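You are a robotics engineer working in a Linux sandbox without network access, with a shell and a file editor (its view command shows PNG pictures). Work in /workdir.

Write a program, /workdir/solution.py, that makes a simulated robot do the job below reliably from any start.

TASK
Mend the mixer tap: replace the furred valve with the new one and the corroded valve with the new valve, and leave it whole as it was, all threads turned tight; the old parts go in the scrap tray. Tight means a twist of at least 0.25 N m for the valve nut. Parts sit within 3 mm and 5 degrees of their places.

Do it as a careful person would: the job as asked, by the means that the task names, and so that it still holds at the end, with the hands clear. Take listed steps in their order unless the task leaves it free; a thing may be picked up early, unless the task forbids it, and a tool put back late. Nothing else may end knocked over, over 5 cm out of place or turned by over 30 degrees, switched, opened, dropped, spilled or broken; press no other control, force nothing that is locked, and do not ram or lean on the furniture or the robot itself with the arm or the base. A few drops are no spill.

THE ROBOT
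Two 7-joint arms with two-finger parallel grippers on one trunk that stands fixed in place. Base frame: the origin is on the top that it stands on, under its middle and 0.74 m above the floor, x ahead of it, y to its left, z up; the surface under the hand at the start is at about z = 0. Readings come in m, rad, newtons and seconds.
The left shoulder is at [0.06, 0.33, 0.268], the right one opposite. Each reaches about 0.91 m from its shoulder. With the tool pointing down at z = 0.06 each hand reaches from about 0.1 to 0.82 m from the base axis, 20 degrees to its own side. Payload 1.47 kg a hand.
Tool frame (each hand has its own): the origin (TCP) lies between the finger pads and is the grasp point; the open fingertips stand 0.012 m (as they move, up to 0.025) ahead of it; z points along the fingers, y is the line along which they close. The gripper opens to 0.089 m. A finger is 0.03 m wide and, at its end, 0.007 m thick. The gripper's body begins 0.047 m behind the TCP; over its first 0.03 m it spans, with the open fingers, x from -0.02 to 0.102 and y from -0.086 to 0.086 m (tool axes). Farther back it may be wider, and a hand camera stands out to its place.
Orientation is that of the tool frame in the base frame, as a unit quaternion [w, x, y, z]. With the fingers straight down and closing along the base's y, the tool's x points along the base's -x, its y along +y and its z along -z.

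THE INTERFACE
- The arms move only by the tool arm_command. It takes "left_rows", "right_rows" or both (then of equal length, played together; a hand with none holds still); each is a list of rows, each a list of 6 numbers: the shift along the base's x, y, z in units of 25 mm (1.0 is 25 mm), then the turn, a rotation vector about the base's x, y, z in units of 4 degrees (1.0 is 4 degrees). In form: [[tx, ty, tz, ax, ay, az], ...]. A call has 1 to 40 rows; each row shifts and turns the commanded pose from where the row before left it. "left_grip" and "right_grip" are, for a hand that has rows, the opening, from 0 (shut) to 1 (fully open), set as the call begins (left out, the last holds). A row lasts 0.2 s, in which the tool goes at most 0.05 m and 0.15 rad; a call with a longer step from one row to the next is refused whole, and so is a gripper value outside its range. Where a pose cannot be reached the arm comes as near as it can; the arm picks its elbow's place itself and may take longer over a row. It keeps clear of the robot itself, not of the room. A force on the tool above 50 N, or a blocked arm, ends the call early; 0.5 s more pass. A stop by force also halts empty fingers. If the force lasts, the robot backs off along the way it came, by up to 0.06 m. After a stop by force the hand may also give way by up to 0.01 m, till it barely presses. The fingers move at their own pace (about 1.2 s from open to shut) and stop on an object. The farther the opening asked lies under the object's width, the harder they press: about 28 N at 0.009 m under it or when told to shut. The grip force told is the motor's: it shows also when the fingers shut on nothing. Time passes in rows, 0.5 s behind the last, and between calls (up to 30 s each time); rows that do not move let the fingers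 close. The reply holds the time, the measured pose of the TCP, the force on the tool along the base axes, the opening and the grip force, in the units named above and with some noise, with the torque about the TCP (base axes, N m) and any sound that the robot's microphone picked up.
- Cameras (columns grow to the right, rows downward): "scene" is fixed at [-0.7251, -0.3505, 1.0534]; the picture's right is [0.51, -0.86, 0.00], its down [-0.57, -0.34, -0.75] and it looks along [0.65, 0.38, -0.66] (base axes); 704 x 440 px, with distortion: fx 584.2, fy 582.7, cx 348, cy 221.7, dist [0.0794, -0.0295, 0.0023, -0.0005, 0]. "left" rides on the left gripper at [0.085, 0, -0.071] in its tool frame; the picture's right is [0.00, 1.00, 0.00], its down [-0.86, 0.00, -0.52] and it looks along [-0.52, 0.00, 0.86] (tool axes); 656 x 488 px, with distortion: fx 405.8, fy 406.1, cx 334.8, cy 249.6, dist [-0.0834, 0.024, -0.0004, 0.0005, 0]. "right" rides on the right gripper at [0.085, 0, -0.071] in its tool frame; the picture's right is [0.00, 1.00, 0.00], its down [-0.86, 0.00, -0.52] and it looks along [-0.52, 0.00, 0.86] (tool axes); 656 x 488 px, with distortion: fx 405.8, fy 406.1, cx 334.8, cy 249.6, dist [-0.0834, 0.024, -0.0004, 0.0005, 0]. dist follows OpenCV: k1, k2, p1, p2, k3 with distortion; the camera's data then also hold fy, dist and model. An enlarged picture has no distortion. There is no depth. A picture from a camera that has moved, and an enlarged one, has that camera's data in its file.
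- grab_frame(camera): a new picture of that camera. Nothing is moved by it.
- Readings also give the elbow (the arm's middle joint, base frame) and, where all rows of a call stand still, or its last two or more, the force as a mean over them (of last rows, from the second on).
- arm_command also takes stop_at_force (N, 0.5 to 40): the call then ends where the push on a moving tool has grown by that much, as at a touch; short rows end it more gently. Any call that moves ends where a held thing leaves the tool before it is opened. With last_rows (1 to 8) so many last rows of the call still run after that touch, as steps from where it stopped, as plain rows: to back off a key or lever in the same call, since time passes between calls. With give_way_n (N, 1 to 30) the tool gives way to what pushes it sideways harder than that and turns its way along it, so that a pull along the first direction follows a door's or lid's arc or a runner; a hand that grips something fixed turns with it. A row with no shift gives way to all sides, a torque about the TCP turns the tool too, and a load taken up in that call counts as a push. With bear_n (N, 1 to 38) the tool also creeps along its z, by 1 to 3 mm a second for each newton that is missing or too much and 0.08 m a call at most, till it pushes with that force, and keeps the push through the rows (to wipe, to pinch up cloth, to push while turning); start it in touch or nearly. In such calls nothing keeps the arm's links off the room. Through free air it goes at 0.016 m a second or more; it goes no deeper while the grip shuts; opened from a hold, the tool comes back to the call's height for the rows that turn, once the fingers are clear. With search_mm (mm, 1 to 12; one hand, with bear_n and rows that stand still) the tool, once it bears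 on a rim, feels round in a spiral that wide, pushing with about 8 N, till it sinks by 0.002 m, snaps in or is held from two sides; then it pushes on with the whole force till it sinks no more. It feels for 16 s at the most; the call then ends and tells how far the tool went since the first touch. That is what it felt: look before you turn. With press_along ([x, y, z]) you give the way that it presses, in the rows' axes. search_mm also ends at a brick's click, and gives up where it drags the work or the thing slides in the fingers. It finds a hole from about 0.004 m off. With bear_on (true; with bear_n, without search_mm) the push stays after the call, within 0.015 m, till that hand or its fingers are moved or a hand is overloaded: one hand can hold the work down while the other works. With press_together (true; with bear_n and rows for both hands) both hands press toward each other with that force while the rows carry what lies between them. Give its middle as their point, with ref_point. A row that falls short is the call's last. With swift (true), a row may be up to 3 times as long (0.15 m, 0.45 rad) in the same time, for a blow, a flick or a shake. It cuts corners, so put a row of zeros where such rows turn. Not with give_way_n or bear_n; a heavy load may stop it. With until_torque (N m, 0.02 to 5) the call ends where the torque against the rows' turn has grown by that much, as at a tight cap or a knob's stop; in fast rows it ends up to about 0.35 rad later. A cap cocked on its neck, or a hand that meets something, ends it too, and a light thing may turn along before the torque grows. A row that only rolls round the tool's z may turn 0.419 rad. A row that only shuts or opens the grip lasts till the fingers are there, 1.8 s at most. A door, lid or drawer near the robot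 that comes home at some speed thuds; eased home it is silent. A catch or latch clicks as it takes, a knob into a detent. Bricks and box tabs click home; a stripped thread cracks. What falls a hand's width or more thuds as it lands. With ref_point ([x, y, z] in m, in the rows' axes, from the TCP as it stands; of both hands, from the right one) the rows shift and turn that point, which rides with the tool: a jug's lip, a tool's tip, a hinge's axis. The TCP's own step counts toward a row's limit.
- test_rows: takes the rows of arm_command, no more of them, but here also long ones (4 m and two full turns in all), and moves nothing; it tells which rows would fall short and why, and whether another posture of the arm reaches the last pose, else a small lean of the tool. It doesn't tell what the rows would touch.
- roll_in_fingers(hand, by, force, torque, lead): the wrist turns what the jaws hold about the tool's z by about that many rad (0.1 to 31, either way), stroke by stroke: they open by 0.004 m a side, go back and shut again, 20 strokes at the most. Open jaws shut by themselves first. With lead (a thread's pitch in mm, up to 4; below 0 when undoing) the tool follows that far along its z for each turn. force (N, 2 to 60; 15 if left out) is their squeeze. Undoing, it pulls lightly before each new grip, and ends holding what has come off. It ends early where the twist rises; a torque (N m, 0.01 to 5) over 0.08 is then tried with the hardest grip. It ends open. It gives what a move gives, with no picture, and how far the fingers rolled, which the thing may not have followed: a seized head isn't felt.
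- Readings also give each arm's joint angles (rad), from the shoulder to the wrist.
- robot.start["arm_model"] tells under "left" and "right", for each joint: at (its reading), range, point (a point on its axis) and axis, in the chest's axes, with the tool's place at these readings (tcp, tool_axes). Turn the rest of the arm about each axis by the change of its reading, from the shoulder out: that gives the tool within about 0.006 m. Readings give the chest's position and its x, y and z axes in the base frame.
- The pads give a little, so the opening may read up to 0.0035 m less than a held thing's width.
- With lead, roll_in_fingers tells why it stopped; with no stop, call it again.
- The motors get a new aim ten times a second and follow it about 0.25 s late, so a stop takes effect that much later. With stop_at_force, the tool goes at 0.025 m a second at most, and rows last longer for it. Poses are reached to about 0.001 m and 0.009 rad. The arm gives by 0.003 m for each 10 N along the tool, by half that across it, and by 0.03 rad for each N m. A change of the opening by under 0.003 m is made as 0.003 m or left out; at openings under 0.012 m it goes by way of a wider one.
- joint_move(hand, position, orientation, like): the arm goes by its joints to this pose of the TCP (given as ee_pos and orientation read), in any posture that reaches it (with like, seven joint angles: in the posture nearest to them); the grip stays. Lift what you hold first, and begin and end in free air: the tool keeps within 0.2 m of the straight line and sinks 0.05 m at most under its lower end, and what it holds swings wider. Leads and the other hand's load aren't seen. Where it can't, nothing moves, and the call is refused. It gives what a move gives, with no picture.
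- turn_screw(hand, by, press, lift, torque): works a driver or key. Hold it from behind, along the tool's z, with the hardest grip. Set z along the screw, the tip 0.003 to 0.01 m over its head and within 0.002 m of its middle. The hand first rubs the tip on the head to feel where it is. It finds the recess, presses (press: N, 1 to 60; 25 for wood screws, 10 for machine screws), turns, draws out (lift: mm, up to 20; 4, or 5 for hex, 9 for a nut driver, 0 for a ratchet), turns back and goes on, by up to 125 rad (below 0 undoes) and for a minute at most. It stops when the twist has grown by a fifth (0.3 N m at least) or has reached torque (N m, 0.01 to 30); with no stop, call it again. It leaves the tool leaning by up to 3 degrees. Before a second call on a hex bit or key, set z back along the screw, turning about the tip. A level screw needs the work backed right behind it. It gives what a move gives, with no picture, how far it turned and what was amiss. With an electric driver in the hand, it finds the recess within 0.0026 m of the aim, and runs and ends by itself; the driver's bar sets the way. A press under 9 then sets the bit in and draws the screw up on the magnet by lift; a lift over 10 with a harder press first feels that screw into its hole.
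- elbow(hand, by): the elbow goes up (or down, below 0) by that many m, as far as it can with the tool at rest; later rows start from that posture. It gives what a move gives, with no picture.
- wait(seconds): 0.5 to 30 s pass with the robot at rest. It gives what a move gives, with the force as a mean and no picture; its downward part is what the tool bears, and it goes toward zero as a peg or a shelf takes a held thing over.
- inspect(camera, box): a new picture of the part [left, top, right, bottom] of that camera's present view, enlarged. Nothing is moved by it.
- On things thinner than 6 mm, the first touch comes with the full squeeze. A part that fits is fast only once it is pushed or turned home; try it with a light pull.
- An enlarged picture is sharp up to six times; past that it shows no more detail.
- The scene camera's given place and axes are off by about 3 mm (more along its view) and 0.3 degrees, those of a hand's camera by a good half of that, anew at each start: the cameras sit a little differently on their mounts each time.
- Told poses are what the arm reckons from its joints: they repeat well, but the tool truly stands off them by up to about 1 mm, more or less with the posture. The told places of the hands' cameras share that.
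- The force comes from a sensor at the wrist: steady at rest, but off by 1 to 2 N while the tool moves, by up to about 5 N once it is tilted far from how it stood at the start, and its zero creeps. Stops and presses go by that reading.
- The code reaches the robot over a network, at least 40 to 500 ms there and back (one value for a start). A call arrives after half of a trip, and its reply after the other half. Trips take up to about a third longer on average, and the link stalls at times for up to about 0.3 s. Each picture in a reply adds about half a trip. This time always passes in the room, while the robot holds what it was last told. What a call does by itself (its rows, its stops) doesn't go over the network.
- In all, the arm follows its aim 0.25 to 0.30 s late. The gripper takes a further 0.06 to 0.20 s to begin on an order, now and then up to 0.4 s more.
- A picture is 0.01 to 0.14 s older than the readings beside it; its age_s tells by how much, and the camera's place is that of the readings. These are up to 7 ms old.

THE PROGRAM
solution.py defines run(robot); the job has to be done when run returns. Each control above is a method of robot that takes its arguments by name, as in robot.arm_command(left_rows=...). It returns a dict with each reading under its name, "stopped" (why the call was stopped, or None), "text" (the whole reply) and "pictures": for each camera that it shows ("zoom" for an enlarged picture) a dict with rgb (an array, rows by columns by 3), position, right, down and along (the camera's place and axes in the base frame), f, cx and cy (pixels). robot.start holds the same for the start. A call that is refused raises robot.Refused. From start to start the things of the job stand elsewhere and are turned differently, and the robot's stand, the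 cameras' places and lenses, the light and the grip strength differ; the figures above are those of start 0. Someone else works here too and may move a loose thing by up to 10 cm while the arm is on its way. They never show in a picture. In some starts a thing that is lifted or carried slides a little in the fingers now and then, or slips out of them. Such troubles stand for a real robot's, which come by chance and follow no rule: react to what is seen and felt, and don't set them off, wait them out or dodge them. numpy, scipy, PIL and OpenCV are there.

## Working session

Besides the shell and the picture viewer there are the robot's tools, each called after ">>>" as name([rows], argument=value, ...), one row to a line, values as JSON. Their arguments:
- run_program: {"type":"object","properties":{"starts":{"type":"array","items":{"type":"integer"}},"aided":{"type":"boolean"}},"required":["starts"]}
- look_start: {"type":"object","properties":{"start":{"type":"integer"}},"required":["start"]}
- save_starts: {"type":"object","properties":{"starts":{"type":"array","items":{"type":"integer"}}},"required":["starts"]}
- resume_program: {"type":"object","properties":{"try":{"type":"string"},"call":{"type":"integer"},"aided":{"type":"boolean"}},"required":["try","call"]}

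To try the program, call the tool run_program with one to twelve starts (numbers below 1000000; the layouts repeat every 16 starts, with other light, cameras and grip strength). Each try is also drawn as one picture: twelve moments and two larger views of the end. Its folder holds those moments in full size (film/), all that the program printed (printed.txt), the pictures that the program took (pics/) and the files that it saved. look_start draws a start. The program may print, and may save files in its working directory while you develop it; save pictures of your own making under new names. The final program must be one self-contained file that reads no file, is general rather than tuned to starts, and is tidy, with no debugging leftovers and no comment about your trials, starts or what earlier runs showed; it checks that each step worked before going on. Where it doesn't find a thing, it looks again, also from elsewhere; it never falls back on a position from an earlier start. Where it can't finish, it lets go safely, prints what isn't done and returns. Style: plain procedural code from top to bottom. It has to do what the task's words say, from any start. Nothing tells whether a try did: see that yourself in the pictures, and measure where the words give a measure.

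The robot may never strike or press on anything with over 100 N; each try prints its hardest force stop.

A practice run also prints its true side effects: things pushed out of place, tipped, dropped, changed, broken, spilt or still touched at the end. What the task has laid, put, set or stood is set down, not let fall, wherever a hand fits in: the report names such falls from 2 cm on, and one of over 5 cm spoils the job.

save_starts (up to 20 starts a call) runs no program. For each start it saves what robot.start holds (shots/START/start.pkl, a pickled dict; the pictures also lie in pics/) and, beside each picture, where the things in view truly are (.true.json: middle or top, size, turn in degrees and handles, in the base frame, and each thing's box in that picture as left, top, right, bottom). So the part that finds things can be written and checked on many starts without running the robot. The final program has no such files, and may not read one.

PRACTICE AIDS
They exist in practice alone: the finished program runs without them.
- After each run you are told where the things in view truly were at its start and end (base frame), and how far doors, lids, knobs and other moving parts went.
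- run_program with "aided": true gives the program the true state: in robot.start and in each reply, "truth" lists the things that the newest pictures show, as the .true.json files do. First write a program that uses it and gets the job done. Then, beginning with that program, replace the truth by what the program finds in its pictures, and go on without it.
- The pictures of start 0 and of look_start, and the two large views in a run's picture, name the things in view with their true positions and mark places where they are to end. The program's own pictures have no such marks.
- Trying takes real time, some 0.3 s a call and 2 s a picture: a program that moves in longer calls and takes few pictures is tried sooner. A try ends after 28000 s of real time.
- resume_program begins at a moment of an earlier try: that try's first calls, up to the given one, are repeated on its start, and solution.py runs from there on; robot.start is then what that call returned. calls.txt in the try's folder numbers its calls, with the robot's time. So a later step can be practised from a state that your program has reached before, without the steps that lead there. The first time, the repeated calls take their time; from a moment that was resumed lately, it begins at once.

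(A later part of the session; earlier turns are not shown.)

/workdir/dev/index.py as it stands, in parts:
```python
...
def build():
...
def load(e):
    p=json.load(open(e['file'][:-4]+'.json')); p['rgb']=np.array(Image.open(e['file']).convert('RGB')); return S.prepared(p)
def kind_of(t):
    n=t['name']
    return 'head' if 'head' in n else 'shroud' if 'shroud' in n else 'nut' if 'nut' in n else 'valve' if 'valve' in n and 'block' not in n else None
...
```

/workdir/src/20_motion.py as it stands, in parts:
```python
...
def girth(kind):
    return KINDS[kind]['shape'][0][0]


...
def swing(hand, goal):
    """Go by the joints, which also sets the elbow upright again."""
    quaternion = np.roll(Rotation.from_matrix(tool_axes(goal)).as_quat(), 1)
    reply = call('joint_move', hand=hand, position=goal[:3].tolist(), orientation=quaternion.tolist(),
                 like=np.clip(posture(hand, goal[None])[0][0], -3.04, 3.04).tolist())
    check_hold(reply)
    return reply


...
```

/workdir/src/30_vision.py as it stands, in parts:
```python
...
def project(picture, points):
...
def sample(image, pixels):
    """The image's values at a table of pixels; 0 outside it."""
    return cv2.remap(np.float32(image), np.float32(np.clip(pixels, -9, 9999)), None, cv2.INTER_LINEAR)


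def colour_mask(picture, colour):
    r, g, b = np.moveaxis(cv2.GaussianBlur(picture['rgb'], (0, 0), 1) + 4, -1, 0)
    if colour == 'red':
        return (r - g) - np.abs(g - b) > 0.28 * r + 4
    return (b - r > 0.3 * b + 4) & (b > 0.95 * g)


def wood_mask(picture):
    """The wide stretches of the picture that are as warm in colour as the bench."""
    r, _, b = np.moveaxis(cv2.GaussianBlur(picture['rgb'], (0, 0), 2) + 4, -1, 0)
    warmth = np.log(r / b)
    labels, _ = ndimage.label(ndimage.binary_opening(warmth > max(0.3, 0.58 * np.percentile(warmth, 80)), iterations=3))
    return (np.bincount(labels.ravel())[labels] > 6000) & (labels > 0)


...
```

```bash
cd /workdir/dev && cat > c11.py <<'E'
from index import *
import cv2,collections
I=build()
def tints(p):
    r,g,b=np.moveaxis(np.log(cv2.GaussianBlur(p['rgb'],(0,0),1.2)+8),-1,0)
    wood=S.wood_mask(p)&~S.colour_mask(p,'red')
    return (g-r)-np.median(np.r_[(g-r)[wood],0]),(g-b)-np.median(np.r_[(g-b)[wood],0])
R=collections.defaultdict(list)
for e in I:
    if 'view' not in e['who']: continue
    ts=[t for t in e['truth'] if 'centre' in t and (kind_of(t) or 'block' in t['name']) and t['centre'][2]<0.05]
    if not ts: continue
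    p=load(e); c,g=tints(p); dark=p['rgb'].mean(2)<0.45*np.median(p['rgb'].mean(2))
    for t in ts:
        k=kind_of(t) or 'valve'; m=np.array(t['centre']); 
        if k=='valve' and t['tilt']==0 and 'block' not in t['name']: m[2]-=0.02
        px=S.project(p,m); d=(m-p['position'])@p['along']
        if not(30<px[0]<626 and 30<px[1]<(300 if abs(px[0]-328)>110 else 440)) or d>0.55 or 'box' in t and 0: continue
        s=0.5*S.girth(k)*p['f']/d*(1.5 if k=='valve' else 1)
        v=[S.sample(cv2.GaussianBlur(np.float32(mask),(0,0),s),px[None,None])[0,0] for mask in (c>0.1,c>0.14,g>0.25,g>0.35,S.colour_mask(p,'blue'))]
        R[t['name'].replace('hot ','').replace('cold ',''),'up' if t['tilt']<20 else 'inv' if t['tilt']>140 else 'lie'].append(v+[e['n'],int(e['run'][:3]),int(e['run'].split('start')[1])])
for k,v in sorted(R.items()):
    v=np.array(v); print(k,len(v),*['%s %s'%(n,np.percentile(v[:,i],[3,15,50,97]).round(2)) for i,n in enumerate(['c10','c14','g25','g35','blue'])])
pickle.dump(dict(R),open('/tmp/R.pkl','wb'))
E
time python c11.py
```

```text
('corroded valve', 'up') 11 c10 [0.65 0.66 0.68 0.79] c14 [0.64 0.65 0.67 0.77] g25 [0. 0. 0. 0.] g35 [0. 0. 0. 0.] blue [0. 0. 0. 0.]
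('furred valve', 'lie') 4 c10 [0.67 0.67 0.72 0.94] c14 [0.61 0.62 0.66 0.7 ] g25 [0. 0. 0. 0.] g35 [0. 0. 0. 0.] blue [0. 0. 0. 0.]
('furred valve', 'up') 32 c10 [0.53 0.6  0.66 0.77] c14 [0.4  0.52 0.62 0.75] g25 [0. 0. 0. 0.] g35 [0. 0. 0. 0.] blue [0. 0. 0. 0.]
('new valve', 'lie') 29 c10 [0.19 0.25 0.36 0.61] c14 [0.18 0.24 0.32 0.59] g25 [0.05 0.14 0.28 0.44] g35 [0.03 0.08 0.24 0.4 ] blue [0.08 0.12 0.18 0.45]
('new valve', 'up') 258 c10 [0.4  0.5  0.62 0.82] c14 [0.35 0.45 0.58 0.73] g25 [0.03 0.07 0.14 0.25] g35 [0.02 0.06 0.11 0.22] blue [0.   0.11 0.3  0.53]
('tap head', 'inv') 9 c10 [0.75 0.77 0.78 0.9 ] c14 [0.3  0.35 0.7  0.79] g25 [0.   0.   0.   0.06] g35 [0.   0.   0.   0.02] blue [0. 0. 0. 0.]
('tap head', 'lie') 55 c10 [0.59 0.62 0.67 0.71] c14 [0.43 0.53 0.63 0.68] g25 [0.   0.   0.   0.02] g35 [0. 0. 0. 0.] blue [0. 0. 0. 0.]
('tap head', 'up') 104 c10 [0.33 0.35 0.4  0.83] c14 [0.29 0.3  0.36 0.8 ] g25 [0.   0.   0.   0.01] g35 [0. 0. 0. 0.] blue [0.   0.   0.   0.37]
('tap shroud', 'inv') 5 c10 [0.7  0.72 0.76 0.86] c14 [0.61 0.61 0.66 0.78] g25 [0.   0.   0.   0.01] g35 [0. 0. 0. 0.] blue [0.   0.   0.01 0.01]
('tap shroud', 'up') 91 c10 [0.41 0.6  0.75 0.98] c14 [0.   0.27 0.66 0.9 ] g25 [0.   0.   0.   0.07] g35 [0.   0.   0.   0.01] blue [0. 0. 0. 0.]
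('valve block', 'up') 176 c10 [0.   0.   0.   0.61] c14 [0.   0.   0.   0.31] g25 [0.   0.   0.   0.04] g35 [0.   0.   0.   0.01] blue [0. 0. 0. 0.]
('valve nut', 'inv') 1 c10 [0.41 0.41 0.41 0.41] c14 [0.14 0.14 0.14 0.14] g25 [0.49 0.49 0.49 0.49] g35 [0.4 0.4 0.4 0.4] blue [0. 0. 0. 0.]
('valve nut', 'up') 72 c10 [0.   0.   0.01 0.57] c14 [0.   0.   0.   0.55] g25 [0.32 0.6  0.67 0.8 ] g35 [0.26 0.43 0.6  0.75] blue [0. 0. 0. 0.]
real	1m3.404s
user	0m59.280s
sys	0m2.752s
```

```bash
cd /workdir && ls && wc -l src/* && cat src/10_head.py && cat build.sh && cat dev/tail.py
```

```text
build.sh
dev
old
pics
runs
shots
solution.py
src
start0
   78 src/10_head.py
  501 src/20_motion.py
  305 src/30_vision.py
  719 src/40_task.py
 1603 total
"""Replace both valves of a mixer tap with a two-armed robot.

Each column is stripped (head, shroud, nut, old valve), given a new valve and built up again.
A tool pose is [x, y, z, yaw, pitch]: yaw is the bearing of the camera's side of the hand, and
pitch leans the fingers from straight down toward that side. The tap's own axes are u, from the
hot column to the cold one, and w, along the spout.
"""
from itertools import islice

import cv2
import numpy as np
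from scipy import ndimage
from scipy.spatial.transform import Rotation

UP = np.array([0.0, 0.0, 1.0])
STILL = [0.0] * 6

# The robot.
HANDS = ('left', 'right')
OTHER = {'left': 'right', 'right': 'left'}
SHOULDER = {'left': np.array([0.06, 0.33, 0.268]), 'right': np.array([0.06, -0.33, 0.268])}
UPPER_ARM, UPPER_ARM_SKEW = 0.2977, 0.1773
FOREARM, FOREARM_SKEW = 0.3512, 0.2225
WRIST_OFFSET, WRIST_TO_TCP = 0.076, 0.2468
FULL_OPENING = 0.089
MAX_TWIST = np.radians(160)
PITCHES = np.radians([0, 15, -15, 28, -28, 40, -35, 55, 68])
RELEASE_PITCHES = np.radians([-36, 63])
CAMERA = np.array([0.085, 0.0, -0.071])
CAMERA_LEAN = np.radians(31)
HOVER, CRUISE, REST_HEIGHT = 0.075, 0.14, 0.38
NO_WAY = 1e4
PAD_MIDDLE, PAD_HALF = 0.013, np.array([0.015, 0.0, 0.012])

# The tap, and the bench round it.
COLUMN_PITCH = 0.18
CAP_RADIUS, CAP_HEIGHT = 0.0112, 0.166
THREAD_PITCH = 0.0015
THREAD_TURNS = 3.0
TIGHT, TIGHT_ENOUGH = 0.34, 0.27
BOARD_SIZE = np.array([0.3, 0.09, 0.065])
NECK_RADIUS, NECK_HEIGHT = 0.02, 0.116
SPOUT = np.array([[0.0, 0.09], [0.0, 0.14], [0.02, 0.152], [0.145, 0.177], [0.168, 0.15]])
BENCH_U, BENCH_W = (-0.68, 0.68), (-0.3, 0.5)
WALL_U, WALL_W = 0.78, 0.54
TRAY_SIZE = np.array([0.13, 0.1, 0.028])
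TRAY_FLOOR = 0.004

# The parts. shape: cylinders (radius, from, to) along the axis. top: the rims that show best when it is
# upright. holds: where the jaws can take it, the best first, as (width, how far from the foot the pads
# begin). seat, entry, clear: the foot's height on the column when the part is home, when it first meets
# the column, and when it is free of it.
KINDS = {
    'head': dict(shape=[(0.0213, 0, 0.026), (CAP_RADIUS, 0.0325, 0.0325)], top=[CAP_RADIUS],
                 holds=[(0.0435, 0.004)], seat=0.1335, entry=0.154, clear=0.175),
    'shroud': dict(shape=[(0.0235, 0, 0), (0.022, 0, 0.0305), (0.0048, 0.0305, 0.0305)], top=[0.022, 0.0048],
                   holds=[(0.047, 0.004)], seat=0.102, entry=0.127, clear=0.175),
    'nut': dict(shape=[(0.019, 0, 0.0155), (0.015, 0, 0), (0.0085, 0.0155, 0.0155)],
                holds=[(0.0385, 0.004)], seat=0.1037, entry=0.118, clear=0.175),
    'valve': dict(shape=[(0.012, 0, 0.026), (0.008, 0.026, 0.042), (0.004, 0.042, 0.066)],
                  holds=[(0.016, 0.029), (0.008, 0.046), (0.024, 0.004)], seat=0.088, entry=0.114, clear=0.14),
}
GOOD_FIT = 0.4

# The map of what else stands on the bench.
MAP_CORNER, MAP_CELL, MAP_SHAPE = np.array([-0.4, -1.0, 0.0]), 0.01, (160, 200, 45)
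TALLEST = 0.28

# What the program knows: the robot, its last readings, the tap's axes, the parts and the room.
WORLD = {}


class Trouble(Exception):
    """A step cannot be finished."""


class Lost(Trouble):
    """A part is not where it should be."""
#!/bin/sh
cd /workdir
if [ "$1" = final ]; then cat src/*.py > solution.py; else cat src/*.py dev/tail.py $1 > solution.py; fi
python3 -c "import solution"


# ---- dev only
import pickle as _pk, time as _tm, sys as _sys, traceback as _tb
_run, _call, _fit_place, _seek, _play, _fit_freely = run, call, fit_place, seek, play, fit_freely
_LOG = []; _T = {'truth': []}; _DROP = np.random.default_rng(1); _SEEKS = []
DEV_INHAND = False; DEV_DROP = 0.0; DEV_MAXDROPS = 8; DEV_TILT = 0.0; DEV_EACH = 9
def _who():
    f = _sys._getframe(2); names = []
    while f and len(names) < 9:
        n = f.f_code.co_name
        if n in ('_run', 'run'): break
        if n not in ('play', 'call', '<listcomp>', '<genexpr>', 'persist', 'mend', '_w', 'follow', 'swing', 'take') and n not in names[-1:]: names.append(n)
        f = f.f_back
    return '<'.join(names[:4])
def _near(mid, kind):
    c = [t for t in _T['truth'] if 'centre' in t and kind in t['name'] and 'block' not in t['name'] and (kind != 'valve' or 'nut' not in t['name'])]
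    return min(c, key=lambda t: np.linalg.norm(np.array(t['centre']) - mid), default=None)
def call(name, **a):
    n = len(_LOG) + 1
    try: r = _call(name, **a)
    except Exception as e:
        _LOG.append(dict(name=name, args=a, refused=str(e))); print('  %d %s REFUSED %s' % (n, name, e)); raise
    if r.get('truth'): _T['truth'] = r['truth']
    _LOG.append(dict(name=name, args=a, who=_who(), reply={k: v for k, v in r.items() if k != 'pictures'},
                     held={h: {k: v for k, v in p.items()} for h, p in WORLD['held'].items()}, parts=[dict(p) for p in WORLD['parts']] if name == 'grab_frame' else None,
                     err={h: e.copy() for h, e in WORLD['camera_error'].items()}, tray=WORLD.get('tray')))
    note = ' | '.join(l for l in r['text'].split('\n') if not l.startswith(('left_', 'right_', 't:', 'chest', 'left joints', 'right joints')))
    note = note.replace('the force on the tool changed by as much as was asked', 'touch').split('; the commanded')[0]
    if name == 'test_rows':
        if 'short' in r['text']: print('  %d test %s' % (n, r['text'][:230]))
    elif name in ('grab_frame', 'inspect'): print('  %d pic %s %s' % (n, a['camera'], _who()))
    else:
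        h = a.get('hand') or ('left' if 'left_rows' in a else 'right'); p = here(h)
        print('  %d %s %.0f %s [%.4f %.4f %.4f %.0f %.0f] j3 %.2f F%s Tz %.2f op %.4f g %.0f %s %s' % (n, h[0], r.get('t', 0), 'JM' if name == 'joint_move' else len(a.get(h + '_rows', [])), *p[:3], *np.degrees(p[3:]), reading(h, 'joint angles')[2], str(reading(h, 'force').tolist()).replace(',', ''), reading(h, 'wrist_torque')[2], reading(h, 'opening'), reading(h, 'grasp_force'), _who(), note[:150]))
    return r
def fit_place(picture, part, reach):
    f, s = _fit_place(picture, part, reach)
    if 'name' in part:
        mid = middle(dict(part, foot=f)); t = _near(mid, part['kind'])
        print('   FIT', part['name'], mid.round(4), 'score %.2f' % s, 'truth', t and (t['name'], t['centre'], t['tilt']))
    return f, s
def fit_freely(pictures, kind, centre, axis):
    s, c, a = _fit_freely(pictures, kind, centre, axis)
    print('   free %.2f' % s, c.round(3), a.round(2))
    return s, c, a
def seek(part):
    n0, lost_at = len(_LOG), part['foot'].copy()
    try: _seek(part)
    finally:
        _SEEKS.append(dict(first=n0 + 1, last=len(_LOG), lost_at=lost_at, part=dict(part)))
        t = _near(middle(part), part['kind'])
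        print('   SEEK', part['name'], 'lost at', lost_at.round(3), '->', part['place'], middle(part).round(4), 'tilt %.0f' % np.degrees(np.arccos(np.clip(part['axis'][2], -1, 1))), 'truth', t and (t['name'], t['centre'], t['tilt'], t['yaw']))
def play(hand, rows, opening=None, **options):
    part = WORLD['held'].get(hand)
    if part and len(rows) > 1 and _T.get('drops', 0) < DEV_MAXDROPS and part.get('drops', 0) < DEV_EACH and _DROP.random() < DEV_DROP and 'bear_n' not in options:
        k = _DROP.integers(1, len(rows))
        if not _play(hand, rows[:k], opening, **options)['stopped']:
            if DEV_TILT and _DROP.random() < DEV_TILT and room_gap(here(hand)[None, :3] + [[0, 0, 0]])[0] > 0.06 and here(hand)[2] > 0.09:
                turn_ = _DROP.normal(0, 1, 3) * [1, 1, 0]
                _call('arm_command', **{hand + '_rows': [row(0 * UP, 0.12 * unit(turn_))] * 4}); _LOG.append(dict(name='tilt'))
            _T['drops'] = _T.get('drops', 0) + 1; part['drops'] = part.get('drops', 0) + 1
            call('arm_command', **{hand + '_rows': [STILL] * 3, hand + '_grip': (reading(hand, 'opening') + 0.012) / FULL_OPENING})
            print('   DROP', part['name'], here(hand).round(3))
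            check_hold(dict(text='left the tool'))
    return _play(hand, rows, opening, **options)
def _inhand(hand, tag):
    part = WORLD['held'].get(hand)
    if not part: return
    call('grab_frame', camera=hand); axes = orientation(hand).as_matrix(); p = here(hand)[:3]
    t = _near(p + axes @ part['grasp'], part['kind'])
    if t: print('   INHAND', tag, part['name'], 'true mid', (1000 * (np.array(t['centre']) - p) @ axes).round(1), 'thought', (1000 * part['grasp']).round(1), 'tilt', t['tilt'], t['name'])
def _after(name, tag):
    f = globals()[name]
    def _w(hand, *a, **k):
        r = f(hand, *a, **k); _inhand(hand, tag); return r
    globals()[name] = _w
def run(robot):
    global _DROP
    np.set_printoptions(suppress=True, linewidth=200, precision=4)
    _DROP = np.random.default_rng(int(robot.start['pictures']['scene']['rgb'].sum()))
    if robot.start.get('truth') and DEV_INHAND:
        _after('carry_over', 'arrived')
    try:
        _run(robot)
    except Exception:
        _tb.print_exc(file=_sys.stdout)
    _pk.dump(dict(log=_LOG, seeks=_SEEKS, start={k: v for k, v in robot.start.items() if k != 'pictures'}, world={k: v for k, v in WORLD.items() if k not in ('robot', 'clutter')}), open('log.pkl', 'wb'))
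    print('cpu %.0f' % _tm.process_time()); print(' ' * 2500)
```

```bash
cd /workdir && cat src/20_motion.py
```

```text
# ---------------------------------------------------------------- geometry

def unit(v):
    return v / np.maximum(np.linalg.norm(v, axis=-1, keepdims=True), 1e-9)


def wrap(angle):
    return (angle + np.pi) % (2 * np.pi) - np.pi


def bearing(v):
    return np.arctan2(v[..., 1], v[..., 0])


def heading(angle):
    return np.stack([np.cos(angle), np.sin(angle), np.zeros_like(angle)], -1)


def apart(a, b):
    """The level distance between points."""
    return np.linalg.norm(a[..., :2] - b[..., :2], axis=-1)


def grid(reach, step):
    """Level offsets that fill a square."""
    steps = np.arange(-round(reach / step), round(reach / step) + 1) * step
    return np.stack(np.meshgrid(steps, steps, [0]), -1).reshape(-1, 3)


def tool_axes(poses):
    """Rotation matrices whose columns are the tool's x, y and z."""
    side, pitch = heading(poses[..., 3]), poses[..., 4:5]
    x = np.cos(pitch) * side + np.sin(pitch) * UP
    z = np.sin(pitch) * side - np.cos(pitch) * UP
    return np.stack([x, np.cross(z, x), z], -1)


def shifted(poses, shift):
    return np.concatenate([poses[..., :3] + shift, poses[..., 3:]], -1)


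def backed(poses, distance):
    return shifted(poses, -distance * tool_axes(poses)[..., 2])


def tap_point(u, w, z=0.0):
    """Tap coordinates to the base frame."""
    along = heading(WORLD['tap_yaw'])
    u, w, z = (np.asarray(v, float)[..., None] for v in (u, w, z))
    return WORLD['tap_origin'] + u * along + w * np.cross(UP, along) + z * UP


def tap_coordinates(points):
    along = heading(WORLD['tap_yaw'])[:2]
    d = points[..., :2] - WORLD['tap_origin'][:2]
    return d @ along, d @ [-along[1], along[0]]


def on_bench(points, margin=0.0):
    u, w = tap_coordinates(points)
    return ((u > BENCH_U[0] + margin) & (u < BENCH_U[1] - margin)
            & (w > BENCH_W[0] + margin) & (w < BENCH_W[1] - margin))


def length(kind):
    return KINDS[kind]['shape'][-1][2]


def girth(kind):
    return KINDS[kind]['shape'][0][0]


def standing(kind, foot, **more):
    """An upright part. Its place is 'tap', 'loose' (fallen onto the column), 'bench', 'tray', 'hand' or 'lost'."""
    return {'kind': kind, 'foot': foot, 'axis': UP, 'place': 'bench', 'yaw': None, **more}


def middle(part):
    return part['foot'] + part['axis'] * length(part['kind']) / 2


def is_upright(part):
    return part['axis'][2] > 0.99


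def base(part):
    """The point under a part's middle, at the height of what it rests on."""
    sideways = np.hypot(*part['axis'][:2])
    low = min(z * part['axis'][2] - radius * sideways for radius, *ends in KINDS[part['kind']]['shape'] for z in ends)
    return np.r_[middle(part)[:2], part['foot'][2] + low]


# ---------------------------------------------------------------- reach and clearance

def angle_about(axis, a, b):
    return np.arctan2((np.cross(a, b) * axis).sum(-1), (a * b).sum(-1))


def posture(hand, poses):
    """The arm with its elbow upright: joint angles, elbow, wrist, forearm direction and the reach left over."""
    axes = tool_axes(poses)
    along = axes[..., 2]
    flange = poses[:, :3] - WRIST_TO_TCP * along - SHOULDER[hand]
    pivot = unit(np.cross(UP, flange))
    for _ in range(8):
        out = unit(np.cross(along, pivot))
        wrist = flange - WRIST_OFFSET * out
        radial = heading(bearing(wrist))
        side = np.cross(UP, radial)
        span = np.linalg.norm(wrist, axis=1)
        rise = np.arctan2(wrist[:, 2], (wrist * radial).sum(1))
        rise += np.arccos(np.clip((UPPER_ARM ** 2 + span ** 2 - FOREARM ** 2) / (2 * UPPER_ARM * span), -1, 1))
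        elbow = UPPER_ARM * (np.cos(rise)[:, None] * radial + np.sin(rise)[:, None] * UP)
        slope = np.arctan2((wrist - elbow)[:, 2], ((wrist - elbow) * radial).sum(1)) - FOREARM_SKEW
        fore = np.cos(slope)[:, None] * radial + np.sin(slope)[:, None] * UP
        bend = np.cross(fore, along) + 1e-3 * side
        pivot = unit(pivot + unit(bend * np.sign((bend * side).sum(1, keepdims=True))))
    joints = np.column_stack([bearing(wrist), np.pi / 2 - UPPER_ARM_SKEW - rise, 0 * rise,
                              (rise + UPPER_ARM_SKEW - slope) % (2 * np.pi), angle_about(fore, side, pivot),
                              angle_about(pivot, fore, along), angle_about(along, out, axes[..., 0])])
    joints[:, ::2] *= 1 if hand == 'right' else -1
    slack = np.minimum.reduce([span - 0.143, 0.647 - span, (wrist * heading(bearing(flange))).sum(1) - 0.05,
                               0.1 * (1.4 - np.abs(joints[:, 4])), 0.1 * (2.9 - np.abs(joints[:, 0]))])
    return joints, elbow + SHOULDER[hand], wrist + SHOULDER[hand], fore, slack


def hand_balls(opening):
    """Balls (x, y, z, radius) in tool axes that cover the gripper and its camera."""
    tip, y = np.interp(opening, [0.04, 0.07, FULL_OPENING], [0.025, 0.019, 0.012]), opening / 2
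    half = np.array([(-0.01, y + 0.003, tip - 0.005, 0.005), (0.01, y + 0.003, tip - 0.005, 0.005),
                     (-0.008, y + 0.005, tip - 0.018, 0.007), (0.008, y + 0.005, tip - 0.018, 0.007),
                     (0, y + 0.008, tip - 0.037, 0.015), (0, y + 0.022, tip - 0.062, 0.019),
                     (0, 0.028, -0.09, 0.033), (0.091, 0.008, -0.081, 0.026)])
    body = [(0.06, 0, -0.125, 0.022), (0, 0, -0.135, 0.048), (0, 0, -0.19, 0.046), (0, 0, -0.245, 0.05)]
    return np.vstack([half, half * [1, -1, 1, 1], body])


def robot_balls(hand, poses, opening, extra=()):
    """Centres and radii of balls that cover the hand and the arm at each pose, the shoulder last."""
    local = np.vstack([np.reshape(extra, (-1, 4)), hand_balls(opening)])
    _, elbow, wrist, fore, slack = posture(hand, poses)
    inward = np.cross(UP, heading(bearing(wrist - SHOULDER[hand]))) * (1 if hand == 'right' else -1)
    upper = elbow - SHOULDER[hand]
    arm = [wrist - back * fore for back in (0, 0.09, 0.18, 0.27)]
    arm += [elbow - back * upper + aside * inward for back, aside in
            ((0, 0.04), (0, -0.04), (0.3, 0.03), (0.6, 0.07), (0.8, 0.08), (1, 0.08), (1, -0.01))]
    centres = poses[:, None, :3] + local[:, :3] @ tool_axes(poses).transpose(0, 2, 1)
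    return np.concatenate([centres, np.stack(arm, 1)], 1), np.r_[local[:, 3], [0.055] * len(arm)], slack


def ball_gap(points, centres, radii):
    square = (points ** 2).sum(-1)[..., None] - 2 * points @ centres.T + (centres ** 2).sum(1)
    return (np.sqrt(np.maximum(square, 0)) - radii).min(-1)


def prism_gap(points, prisms):
    """Distance to standing prisms (x, y, yaw, half length, half width, corner radius, height)."""
    x, y, yaw, half_length, half_width, radius, height = np.array(prisms, float).T
    dx, dy = points[..., 0, None] - x, points[..., 1, None] - y
    a = np.maximum(np.abs(dx * np.cos(yaw) + dy * np.sin(yaw)) - half_length, 0)
    b = np.maximum(np.abs(dy * np.cos(yaw) - dx * np.sin(yaw)) - half_width, 0)
    aside, above = np.hypot(a, b) - radius, points[..., 2, None] - height
    return (np.hypot(np.maximum(aside, 0), np.maximum(above, 0)) + np.minimum(np.maximum(aside, above), 0)).min(-1)


def fixed_prisms():
    """The robot's feet, the tap's board and body, and the tray's walls."""
    prisms = [(0, 0, 0, 0, 0, 0.05, 0.06), (-0.02, 0, 0, 0.1, 0.035, 0, 0.1)]
    for x, y, _ in SHOULDER.values():
        prisms += [(x, y, 0, 0, 0, 0.055, 0.32), (x, y, 0, 0, 0, 0.064, 0.015), (x - 0.07, y, 0, 0.03, 0.025, 0, 0.05)]
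    if 'tap_origin' in WORLD:
        tap = (*WORLD['tap_origin'][:2], WORLD['tap_yaw'])
        prisms += [(*tap, *BOARD_SIZE[:2] / 2, 0, BOARD_SIZE[2]), (*tap, 0.18, 0.045, 0, 0.015),
                   (*tap, COLUMN_PITCH / 2, 0, 0.022, 0.092)]
    if 'tray' in WORLD:
        centre, yaw = WORLD['tray']
        for turn, (out, half) in zip(np.arange(4) * np.pi / 2, [TRAY_SIZE[:2] / 2, TRAY_SIZE[1::-1] / 2] * 2):
            prisms.append((*(centre + out * heading(yaw + turn))[:2], yaw + turn, 0, half, 0.002, TRAY_SIZE[2]))
    return prisms


def known_prisms(spare=None):
    """The fixed things, the columns and the parts, but for the column or part that is at `spare`."""
    posts = [(*middle(part)[:2], bearing(part['axis']), np.hypot(*part['axis'][:2]) * length(part['kind']) / 3, 0,
              girth(part['kind']) + 0.002, 2 * middle(part)[2] - base(part)[2])
             for part in WORLD['parts'] if part['place'] not in ('hand', 'lost')]
    if 'tap_origin' in WORLD:
        posts += [(*tap_point(u, 0)[:2], 0, 0, 0, NECK_RADIUS, NECK_HEIGHT if WORLD['parts'] else CAP_HEIGHT)
                  for u in (-COLUMN_PITCH / 2, COLUMN_PITCH / 2)]
    return fixed_prisms() + [post for post in posts if spare is None or apart(np.array(post), spare) > 0.015]


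def clutter_gap(points):
    """Distance to what the map shows as tall or unseen."""
    if 'clutter' not in WORLD:
        return points[..., 2] - TALLEST
    cells = np.moveaxis((points - MAP_CORNER) / MAP_CELL, -1, 0)
    return ndimage.map_coordinates(WORLD['clutter'], cells, order=1, mode='nearest')


def room_gap(points, spare=None):
    """Distance to the walls, the trunk and all that stands on the bench."""
    trunk = np.vstack([np.linspace([0, 0, 0.09], [-0.155, 0, 0.7], 20), [-0.1, 0, 0.8]])
    gaps = [prism_gap(points, known_prisms(spare)), ball_gap(points, trunk, np.r_[[0.025] * 20, 0.11]), clutter_gap(points)]
    if 'tap_origin' in WORLD:
        spout = np.concatenate([np.linspace(a, b, 8) for a, b in zip(SPOUT, SPOUT[1:])])
        u, w = tap_coordinates(points)
        gaps += [ball_gap(points, tap_point(0, spout[:, 0], spout[:, 1]), 0.013), WALL_U - u, WALL_W - w]
    return np.minimum.reduce(gaps)


def clearances(hand, poses, opening, extra=(), spare=None, mind_other=False):
    """For each pose, the room round each ball of the robot and the reach that is left.

    The robot keeps its arms apart by itself, so the other arm's balls are allowed some overlap.
    """
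    centres, radii, slack = robot_balls(hand, poses, opening, extra)
    centres, radii = centres[:, :-4], radii[:-4]
    gaps = room_gap(centres, spare) - radii
    gaps = np.minimum(gaps, np.where(radii > 0.018, centres[..., 2] - radii + 0.005, 1))
    others, their_radii = [SHOULDER[OTHER[hand]] + np.outer([0, 0.06, 0.12], UP)], 0.07
    if mind_other:
        others, their_radii, _ = robot_balls(OTHER[hand], here(OTHER[hand])[None], 0.07)
    gaps = np.minimum(gaps, 0.018 + (ball_gap(centres, others[0], their_radii) - radii) / 2)
    return np.column_stack([gaps, slack])


def cramp(gaps, least=0.003):
    """How cramped each pose is: 0 in the open, 1 for each ball that touches, inf where it won't do."""
    return np.where(gaps.min(-1) < least, np.inf, (np.maximum(1 - gaps / 0.04, 0) ** 2).sum(-1))


def twist(hand, poses):
    return wrap(poses[..., 3] - bearing(poses[..., :3] - SHOULDER[hand]))


# ---------------------------------------------------------------- moving

def call(name, **arguments):
    reply = getattr(WORLD['robot'], name)(**arguments)
    WORLD['now'].update({key: value for key, value in reply.items() if key.startswith(HANDS)})
    return reply


def reading(hand, name):
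    return np.array(WORLD['now'][hand + '_' + name])


def orientation(hand):
    return Rotation.from_quat(np.roll(reading(hand, 'orientation'), -1))


def here(hand):
    _, y, z = orientation(hand).as_matrix().T
    side = np.cross(UP, y)
    return np.r_[reading(hand, 'ee_pos'), bearing(side), np.arctan2(z @ side, -z[2])]


def row(shift, turn=(0, 0, 0)):
    return (np.asarray(shift) / 0.025).tolist() + (np.degrees(turn) / 4).tolist()


def rows_through(hand, poses, short=True):
    """The rows that lead from the measured pose through these poses: one for each, or as many as it takes."""
    places = np.vstack([reading(hand, 'ee_pos'), poses[:, :3]])
    turns = Rotation.concatenate([orientation(hand), Rotation.from_matrix(tool_axes(poses))])
    rows = []
    for shift, turn in zip(np.diff(places, axis=0), (turns[1:] * turns[:-1].inv()).as_rotvec()):
        count = 1 + short * int(max(np.linalg.norm(shift) / 0.048, np.linalg.norm(turn) / 0.145))
        rows += [row(shift / count, turn / count)] * count
    return rows


def check_hold(reply):
    """When what a hand held is gone, draw that hand back and raise Lost."""
    for hand, part in list(WORLD['held'].items()):
        if 'left the tool' in reply['text'] or reading(hand, 'opening') < 0.004:
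            del WORLD['held'][hand]
            part.update(place='lost', foot=here(hand)[:3] * [1, 1, 0], axis=UP)
            set_jaws(hand, jaw_gap(part['kind']))
            straight(hand, shifted(here(hand), np.clip(0.22 - here(hand)[2], 0, 0.08) * UP))
            raise Lost('the %s slipped out of the fingers' % part['name'])


def play(hand, rows, opening=None, **options):
    """Run rows until they are through or a call is stopped."""
    if opening is not None:
        options[hand + '_grip'] = min(1.0, opening / FULL_OPENING)
    for first in range(0, len(rows), 40):
        reply = call('arm_command', **{hand + '_rows': rows[first:first + 40]}, **options)
        check_hold(reply)
        if reply['stopped']:
            break
    return reply


def jaw_gap(kind):
    return 2 * girth(kind) + 0.015


def set_jaws(hand, opening):
    play(hand, [STILL], opening)
    return float(reading(hand, 'opening'))


def straight(hand, goal, step=0.03, **options):
    start = here(hand)
    change = np.r_[goal[:3] - start[:3], wrap(goal[3] - start[3]), goal[4] - start[4]]
    count = int(max(np.linalg.norm(change[:3]) / step, np.linalg.norm(change[3:]) / 0.12)) + 1
    return play(hand, rows_through(hand, start + np.linspace(0, change, count + 1)[1:]), **options)


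def settle(hand, goal):
    """Take out what is left of the level error."""
    for _ in range(3):
        if apart(here(hand), goal) < 0.0006:
            break
        play(hand, [row((goal - here(hand))[:3] * [0.5, 0.5, 0])])


def to_polar(hand, pose):
    d = pose[:3] - SHOULDER[hand]
    return np.array([bearing(d), np.hypot(d[0], d[1]), pose[2], twist(hand, pose), pose[4]])


def from_polar(hand, polar):
    places = SHOULDER[hand] * [1, 1, 0] + polar[:, 1:2] * heading(polar[:, 0]) + polar[:, 2:3] * UP
    return np.column_stack([places, polar[:, 0] + polar[:, 3], polar[:, 4]])


def polar_path(hand, corners):
    """Poses, one a row, along corners (bearing, radius, height, twist, pitch) about the arm's foot."""
    chain = [corners[:1]]
    for a, b in zip(corners, corners[1:]):
        d = b - a
        count = max(np.linalg.norm([d[0] * max(a[1], b[1]), d[1], d[2]]) / 0.035,
                    np.hypot(d[0] + d[3], d[4]) / 0.125, abs(d[3]) / 0.2)
        if count > 1e-6:
            chain.append(np.linspace(a, b, int(count) + 2)[1:])
    return from_polar(hand, np.vstack(chain))


def load_balls(hand):
    """Balls in tool axes that cover what the hand holds."""
    part = WORLD['held'].get(hand)
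    if not part:
        return ()
    radius = girth(part['kind'])
    return [(*(part['grasp'] + z * part['lean']), radius) for z in (radius / 2, length(part['kind']) - radius / 2)]


def route_cost(hand, corners, opening, hop, mind_other):
    """The cost of a route, NO_WAY or more where it is not clear, and its legs: up, round the arm's foot, and down."""
    legs = [polar_path(hand, corners[some]) for some in (slice(0, 3), slice(2, 4), slice(3, 6))]
    poses = np.vstack(legs)
    gaps = clearances(hand, poses, opening, load_balls(hand), mind_other=mind_other)
    to_ends = np.linalg.norm(poses[:, None, :3] - poses[[0, -1], :3], axis=2)
    least = np.minimum(0.008, (gaps[[0, -1]] - 0.003 + 0.05 * to_ends[..., None]).min(1))
    if not hop:
        least[len(legs[0]) - 1:len(poses) - len(legs[2]) + 1, :-1] = 0.015 + 0.02 * abs(reading(hand, 'joint angles')[2])
    lacking = np.maximum(least - gaps, 0).sum()
    cost = len(poses) + 5 * cramp(gaps, -1).sum() + 10 * poses[:, 2].max() + NO_WAY * ((lacking > 0) + 10 * lacking)
    return cost, [poses] if hop else legs


def plain_routes(hand, a, b):
    """Corners of routes between two polar poses that go round the arm's foot at one height and radius."""
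    for height in (CRUISE, 0.17, 0.22, 0.28, 0.35, 0.42, max(a[2], b[2], CRUISE)):
        for radius in (a[1], b[1], 0.3, 0.45, 0.6):
            corners = np.array([a, a, a, b, b, b])
            corners[1:5, 2] = max(a[2], height), height, height, max(b[2], height)
            corners[2:4, 1], corners[2:4, 4] = radius, 0
            for i in (1, 4):
                while corners[i, 1] > radius and posture(hand, from_polar(hand, corners[i:i + 1]))[4][0] < 0.005:
                    corners[i, 1] -= 0.01
            yield corners


def route(hand, goal, opening, careful, mind_other):
    """The legs of a clear way to the goal, or None. A short way is all rows; a long one swings by the joints."""
    a, b = to_polar(hand, here(hand)), to_polar(hand, goal)
    opening = max(opening or 0, float(reading(hand, 'opening')))
    joints = reading(hand, 'joint angles')
    wrist_joint = joints[6] * (1 if hand == 'left' else -1)
    a[3] = wrist_joint + wrap(a[3] - wrist_joint)
    hop = abs(joints[2]) + 0.5 * abs(a[0] - b[0]) < (0.15 if careful else 0.5)
    tried = list(plain_routes(hand, a, b))
    if hop:
        tried += [corners[[0, 1, 1, 4, 4, 5]] for corners in tried[::5]]
    if np.linalg.norm(here(hand)[:3] - goal[:3]) < 0.03 and (hop or not careful):
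        tried, hop = tried + [np.array([a, a, a, b, b, b])], True
    plans = [(*route_cost(hand, corners, opening, hop, mind_other), corners) for corners in tried]
    cost, legs, best = min(plans, key=lambda plan: plan[0])
    for count in range(600):
        if cost < NO_WAY and count >= 60 * careful:
            break
        corners = best.copy()
        change = WORLD['dice'].normal(0, [0.15, 0.05, 0.05, 0.5, 0.25], (4, 5))
        corners[1:5] += change * (WORLD['dice'].random((4, 5)) < 0.2)
        corners[1:5] = np.clip(corners[1:5], [-2.8, 0.15, 0.06, -MAX_TWIST, -0.7], [2.8, 0.85, 0.5, MAX_TWIST, 1.2])
        corners[2:4, 2] = np.maximum(corners[2:4, 2], CRUISE)
        if not hop:
            corners[3, 1:3], corners[2:4, 4] = corners[2, 1:3], 0
        plan = (*route_cost(hand, corners, opening, hop, mind_other), corners)
        if plan[0] < cost:
            cost, legs, best = plan
    return legs if cost < NO_WAY else None


def in_reach(hand, poses):
    """Ask the robot whether it can follow these poses."""
    some = np.unique(np.linspace(0, len(poses) - 1, 40).round().astype(int))
    return 'fall short' not in call('test_rows', **{hand + '_rows': rows_through(hand, poses[some], False)})['text']


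def swing(hand, goal):
    """Go by the joints, which also sets the elbow upright again."""
    quaternion = np.roll(Rotation.from_matrix(tool_axes(goal)).as_quat(), 1)
    reply = call('joint_move', hand=hand, position=goal[:3].tolist(), orientation=quaternion.tolist(),
                 like=np.clip(posture(hand, goal[None])[0][0], -3.04, 3.04).tolist())
    check_hold(reply)
    return reply


def follow(hand, legs, opening=None):
    """Take a route. False, with the hand in free air, where it proves out of reach."""
    for index, leg in enumerate(legs):
        last = index == len(legs) - 1
        if index == 1:
            steps = int(abs(np.unwrap(bearing(leg[:, :3] - SHOULDER[hand]))[[0, -1]] @ [1, -1]) / 1.0) + 1
            try:
                replies = [swing(hand, leg[(len(leg) - 1) * (step + 1) // steps]) for step in range(steps)]
            except WORLD['robot'].Refused:
                return False
        elif len(leg) > 1 or last:
            if not in_reach(hand, leg):
                return False
            moves = np.r_[True, np.abs(np.diff(leg, axis=0)).max(1) > 1e-6]
            replies = [play(hand, rows_through(hand, leg[moves]) + [STILL] * last, opening)]
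        else:
            continue
        if any('near the other arm' in reply['text'] for reply in replies):
            return False
        if any(reply['stopped'] for reply in replies):
            raise Trouble('the %s arm was stopped on its way' % hand)
    return np.linalg.norm(here(hand)[:3] - legs[-1][-1, :3]) < 0.01


def rests(hand):
    """Poses high over the bench, from ahead round to behind the arm's own side."""
    outward, turned = 1 if hand == 'left' else -1, np.clip(twist(hand, here(hand)), -2, 2)
    return from_polar(hand, np.array([(outward * angle, radius, REST_HEIGHT, turned, 0) for radius in (0.34, 0.46, 0.58)
                                      for angle in np.radians(np.arange(-45, 151, 15))]))


def retire(hand, places):
    """Go to the first of these places of rest to which there is a way past the other arm."""
    for place in places:
        for careful in (True, False):
            legs = route(hand, place, None, careful, True)
            if legs and follow(hand, legs):
                return


def withdraw(hand):
    """Go to a place of rest nearby, unless the hand is high up already."""
    places = rests(hand)
    cost = apart(places, here(hand)) + cramp(clearances(hand, places, 0.07, mind_other=True)[:, :-1] / 2, 0.006)
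    if here(hand)[2] < 0.3:
        retire(hand, places[np.argsort(cost)[:4]])


def make_room(hand, path, berth):
    """Send the other arm to a place of rest where it gives this path a berth."""
    idle = OTHER[hand]
    busy, busy_radii, _ = robot_balls(hand, path[::-2], 0.07)
    places = np.vstack([here(idle), rests(idle)])
    centres, radii, _ = robot_balls(idle, places, 0.07)
    gaps = ball_gap(centres, busy.reshape(-1, 3), np.tile(busy_radii, len(busy))) - radii
    cost = (np.maximum(1 - gaps / berth, 0) ** 2).sum(1) + 30 * np.maximum(0.025 - gaps, 0).sum(1)
    cost[0] += 5 * (places[0, 2] < 0.3)
    cost[1:] += 0.15 + 0.1 * apart(places[1:], places[0]) + cramp(clearances(idle, places[1:], 0.07)[:, :-1] / 2, 0.006)
    retire(idle, [places[index] for index in np.argsort(cost)[:3] if cost[index] < cost[0]])


def travel(hand, goal, opening=None, then=()):
    """Go to a pose by a clear way. False where it, or the poses to be gone through next, cannot be reached."""
    corners = np.vstack([goal, *then])
    onward = np.vstack([goal] + [np.linspace(a, b, 12) for a, b in zip(corners, corners[1:])])
    for attempt, berth in enumerate((0.12, 0.25, 0.25)):
        if attempt == 2:
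            withdraw(hand)
        legs = route(hand, goal, opening, attempt > 0, False)
        if legs:
            make_room(hand, np.vstack([*legs, onward]), berth)
            legs = attempt == 2 and route(hand, goal, opening, True, True) or legs
            if follow(hand, legs, opening) and (len(then) == 0 or in_reach(hand, onward)):
                return True
    return False
```

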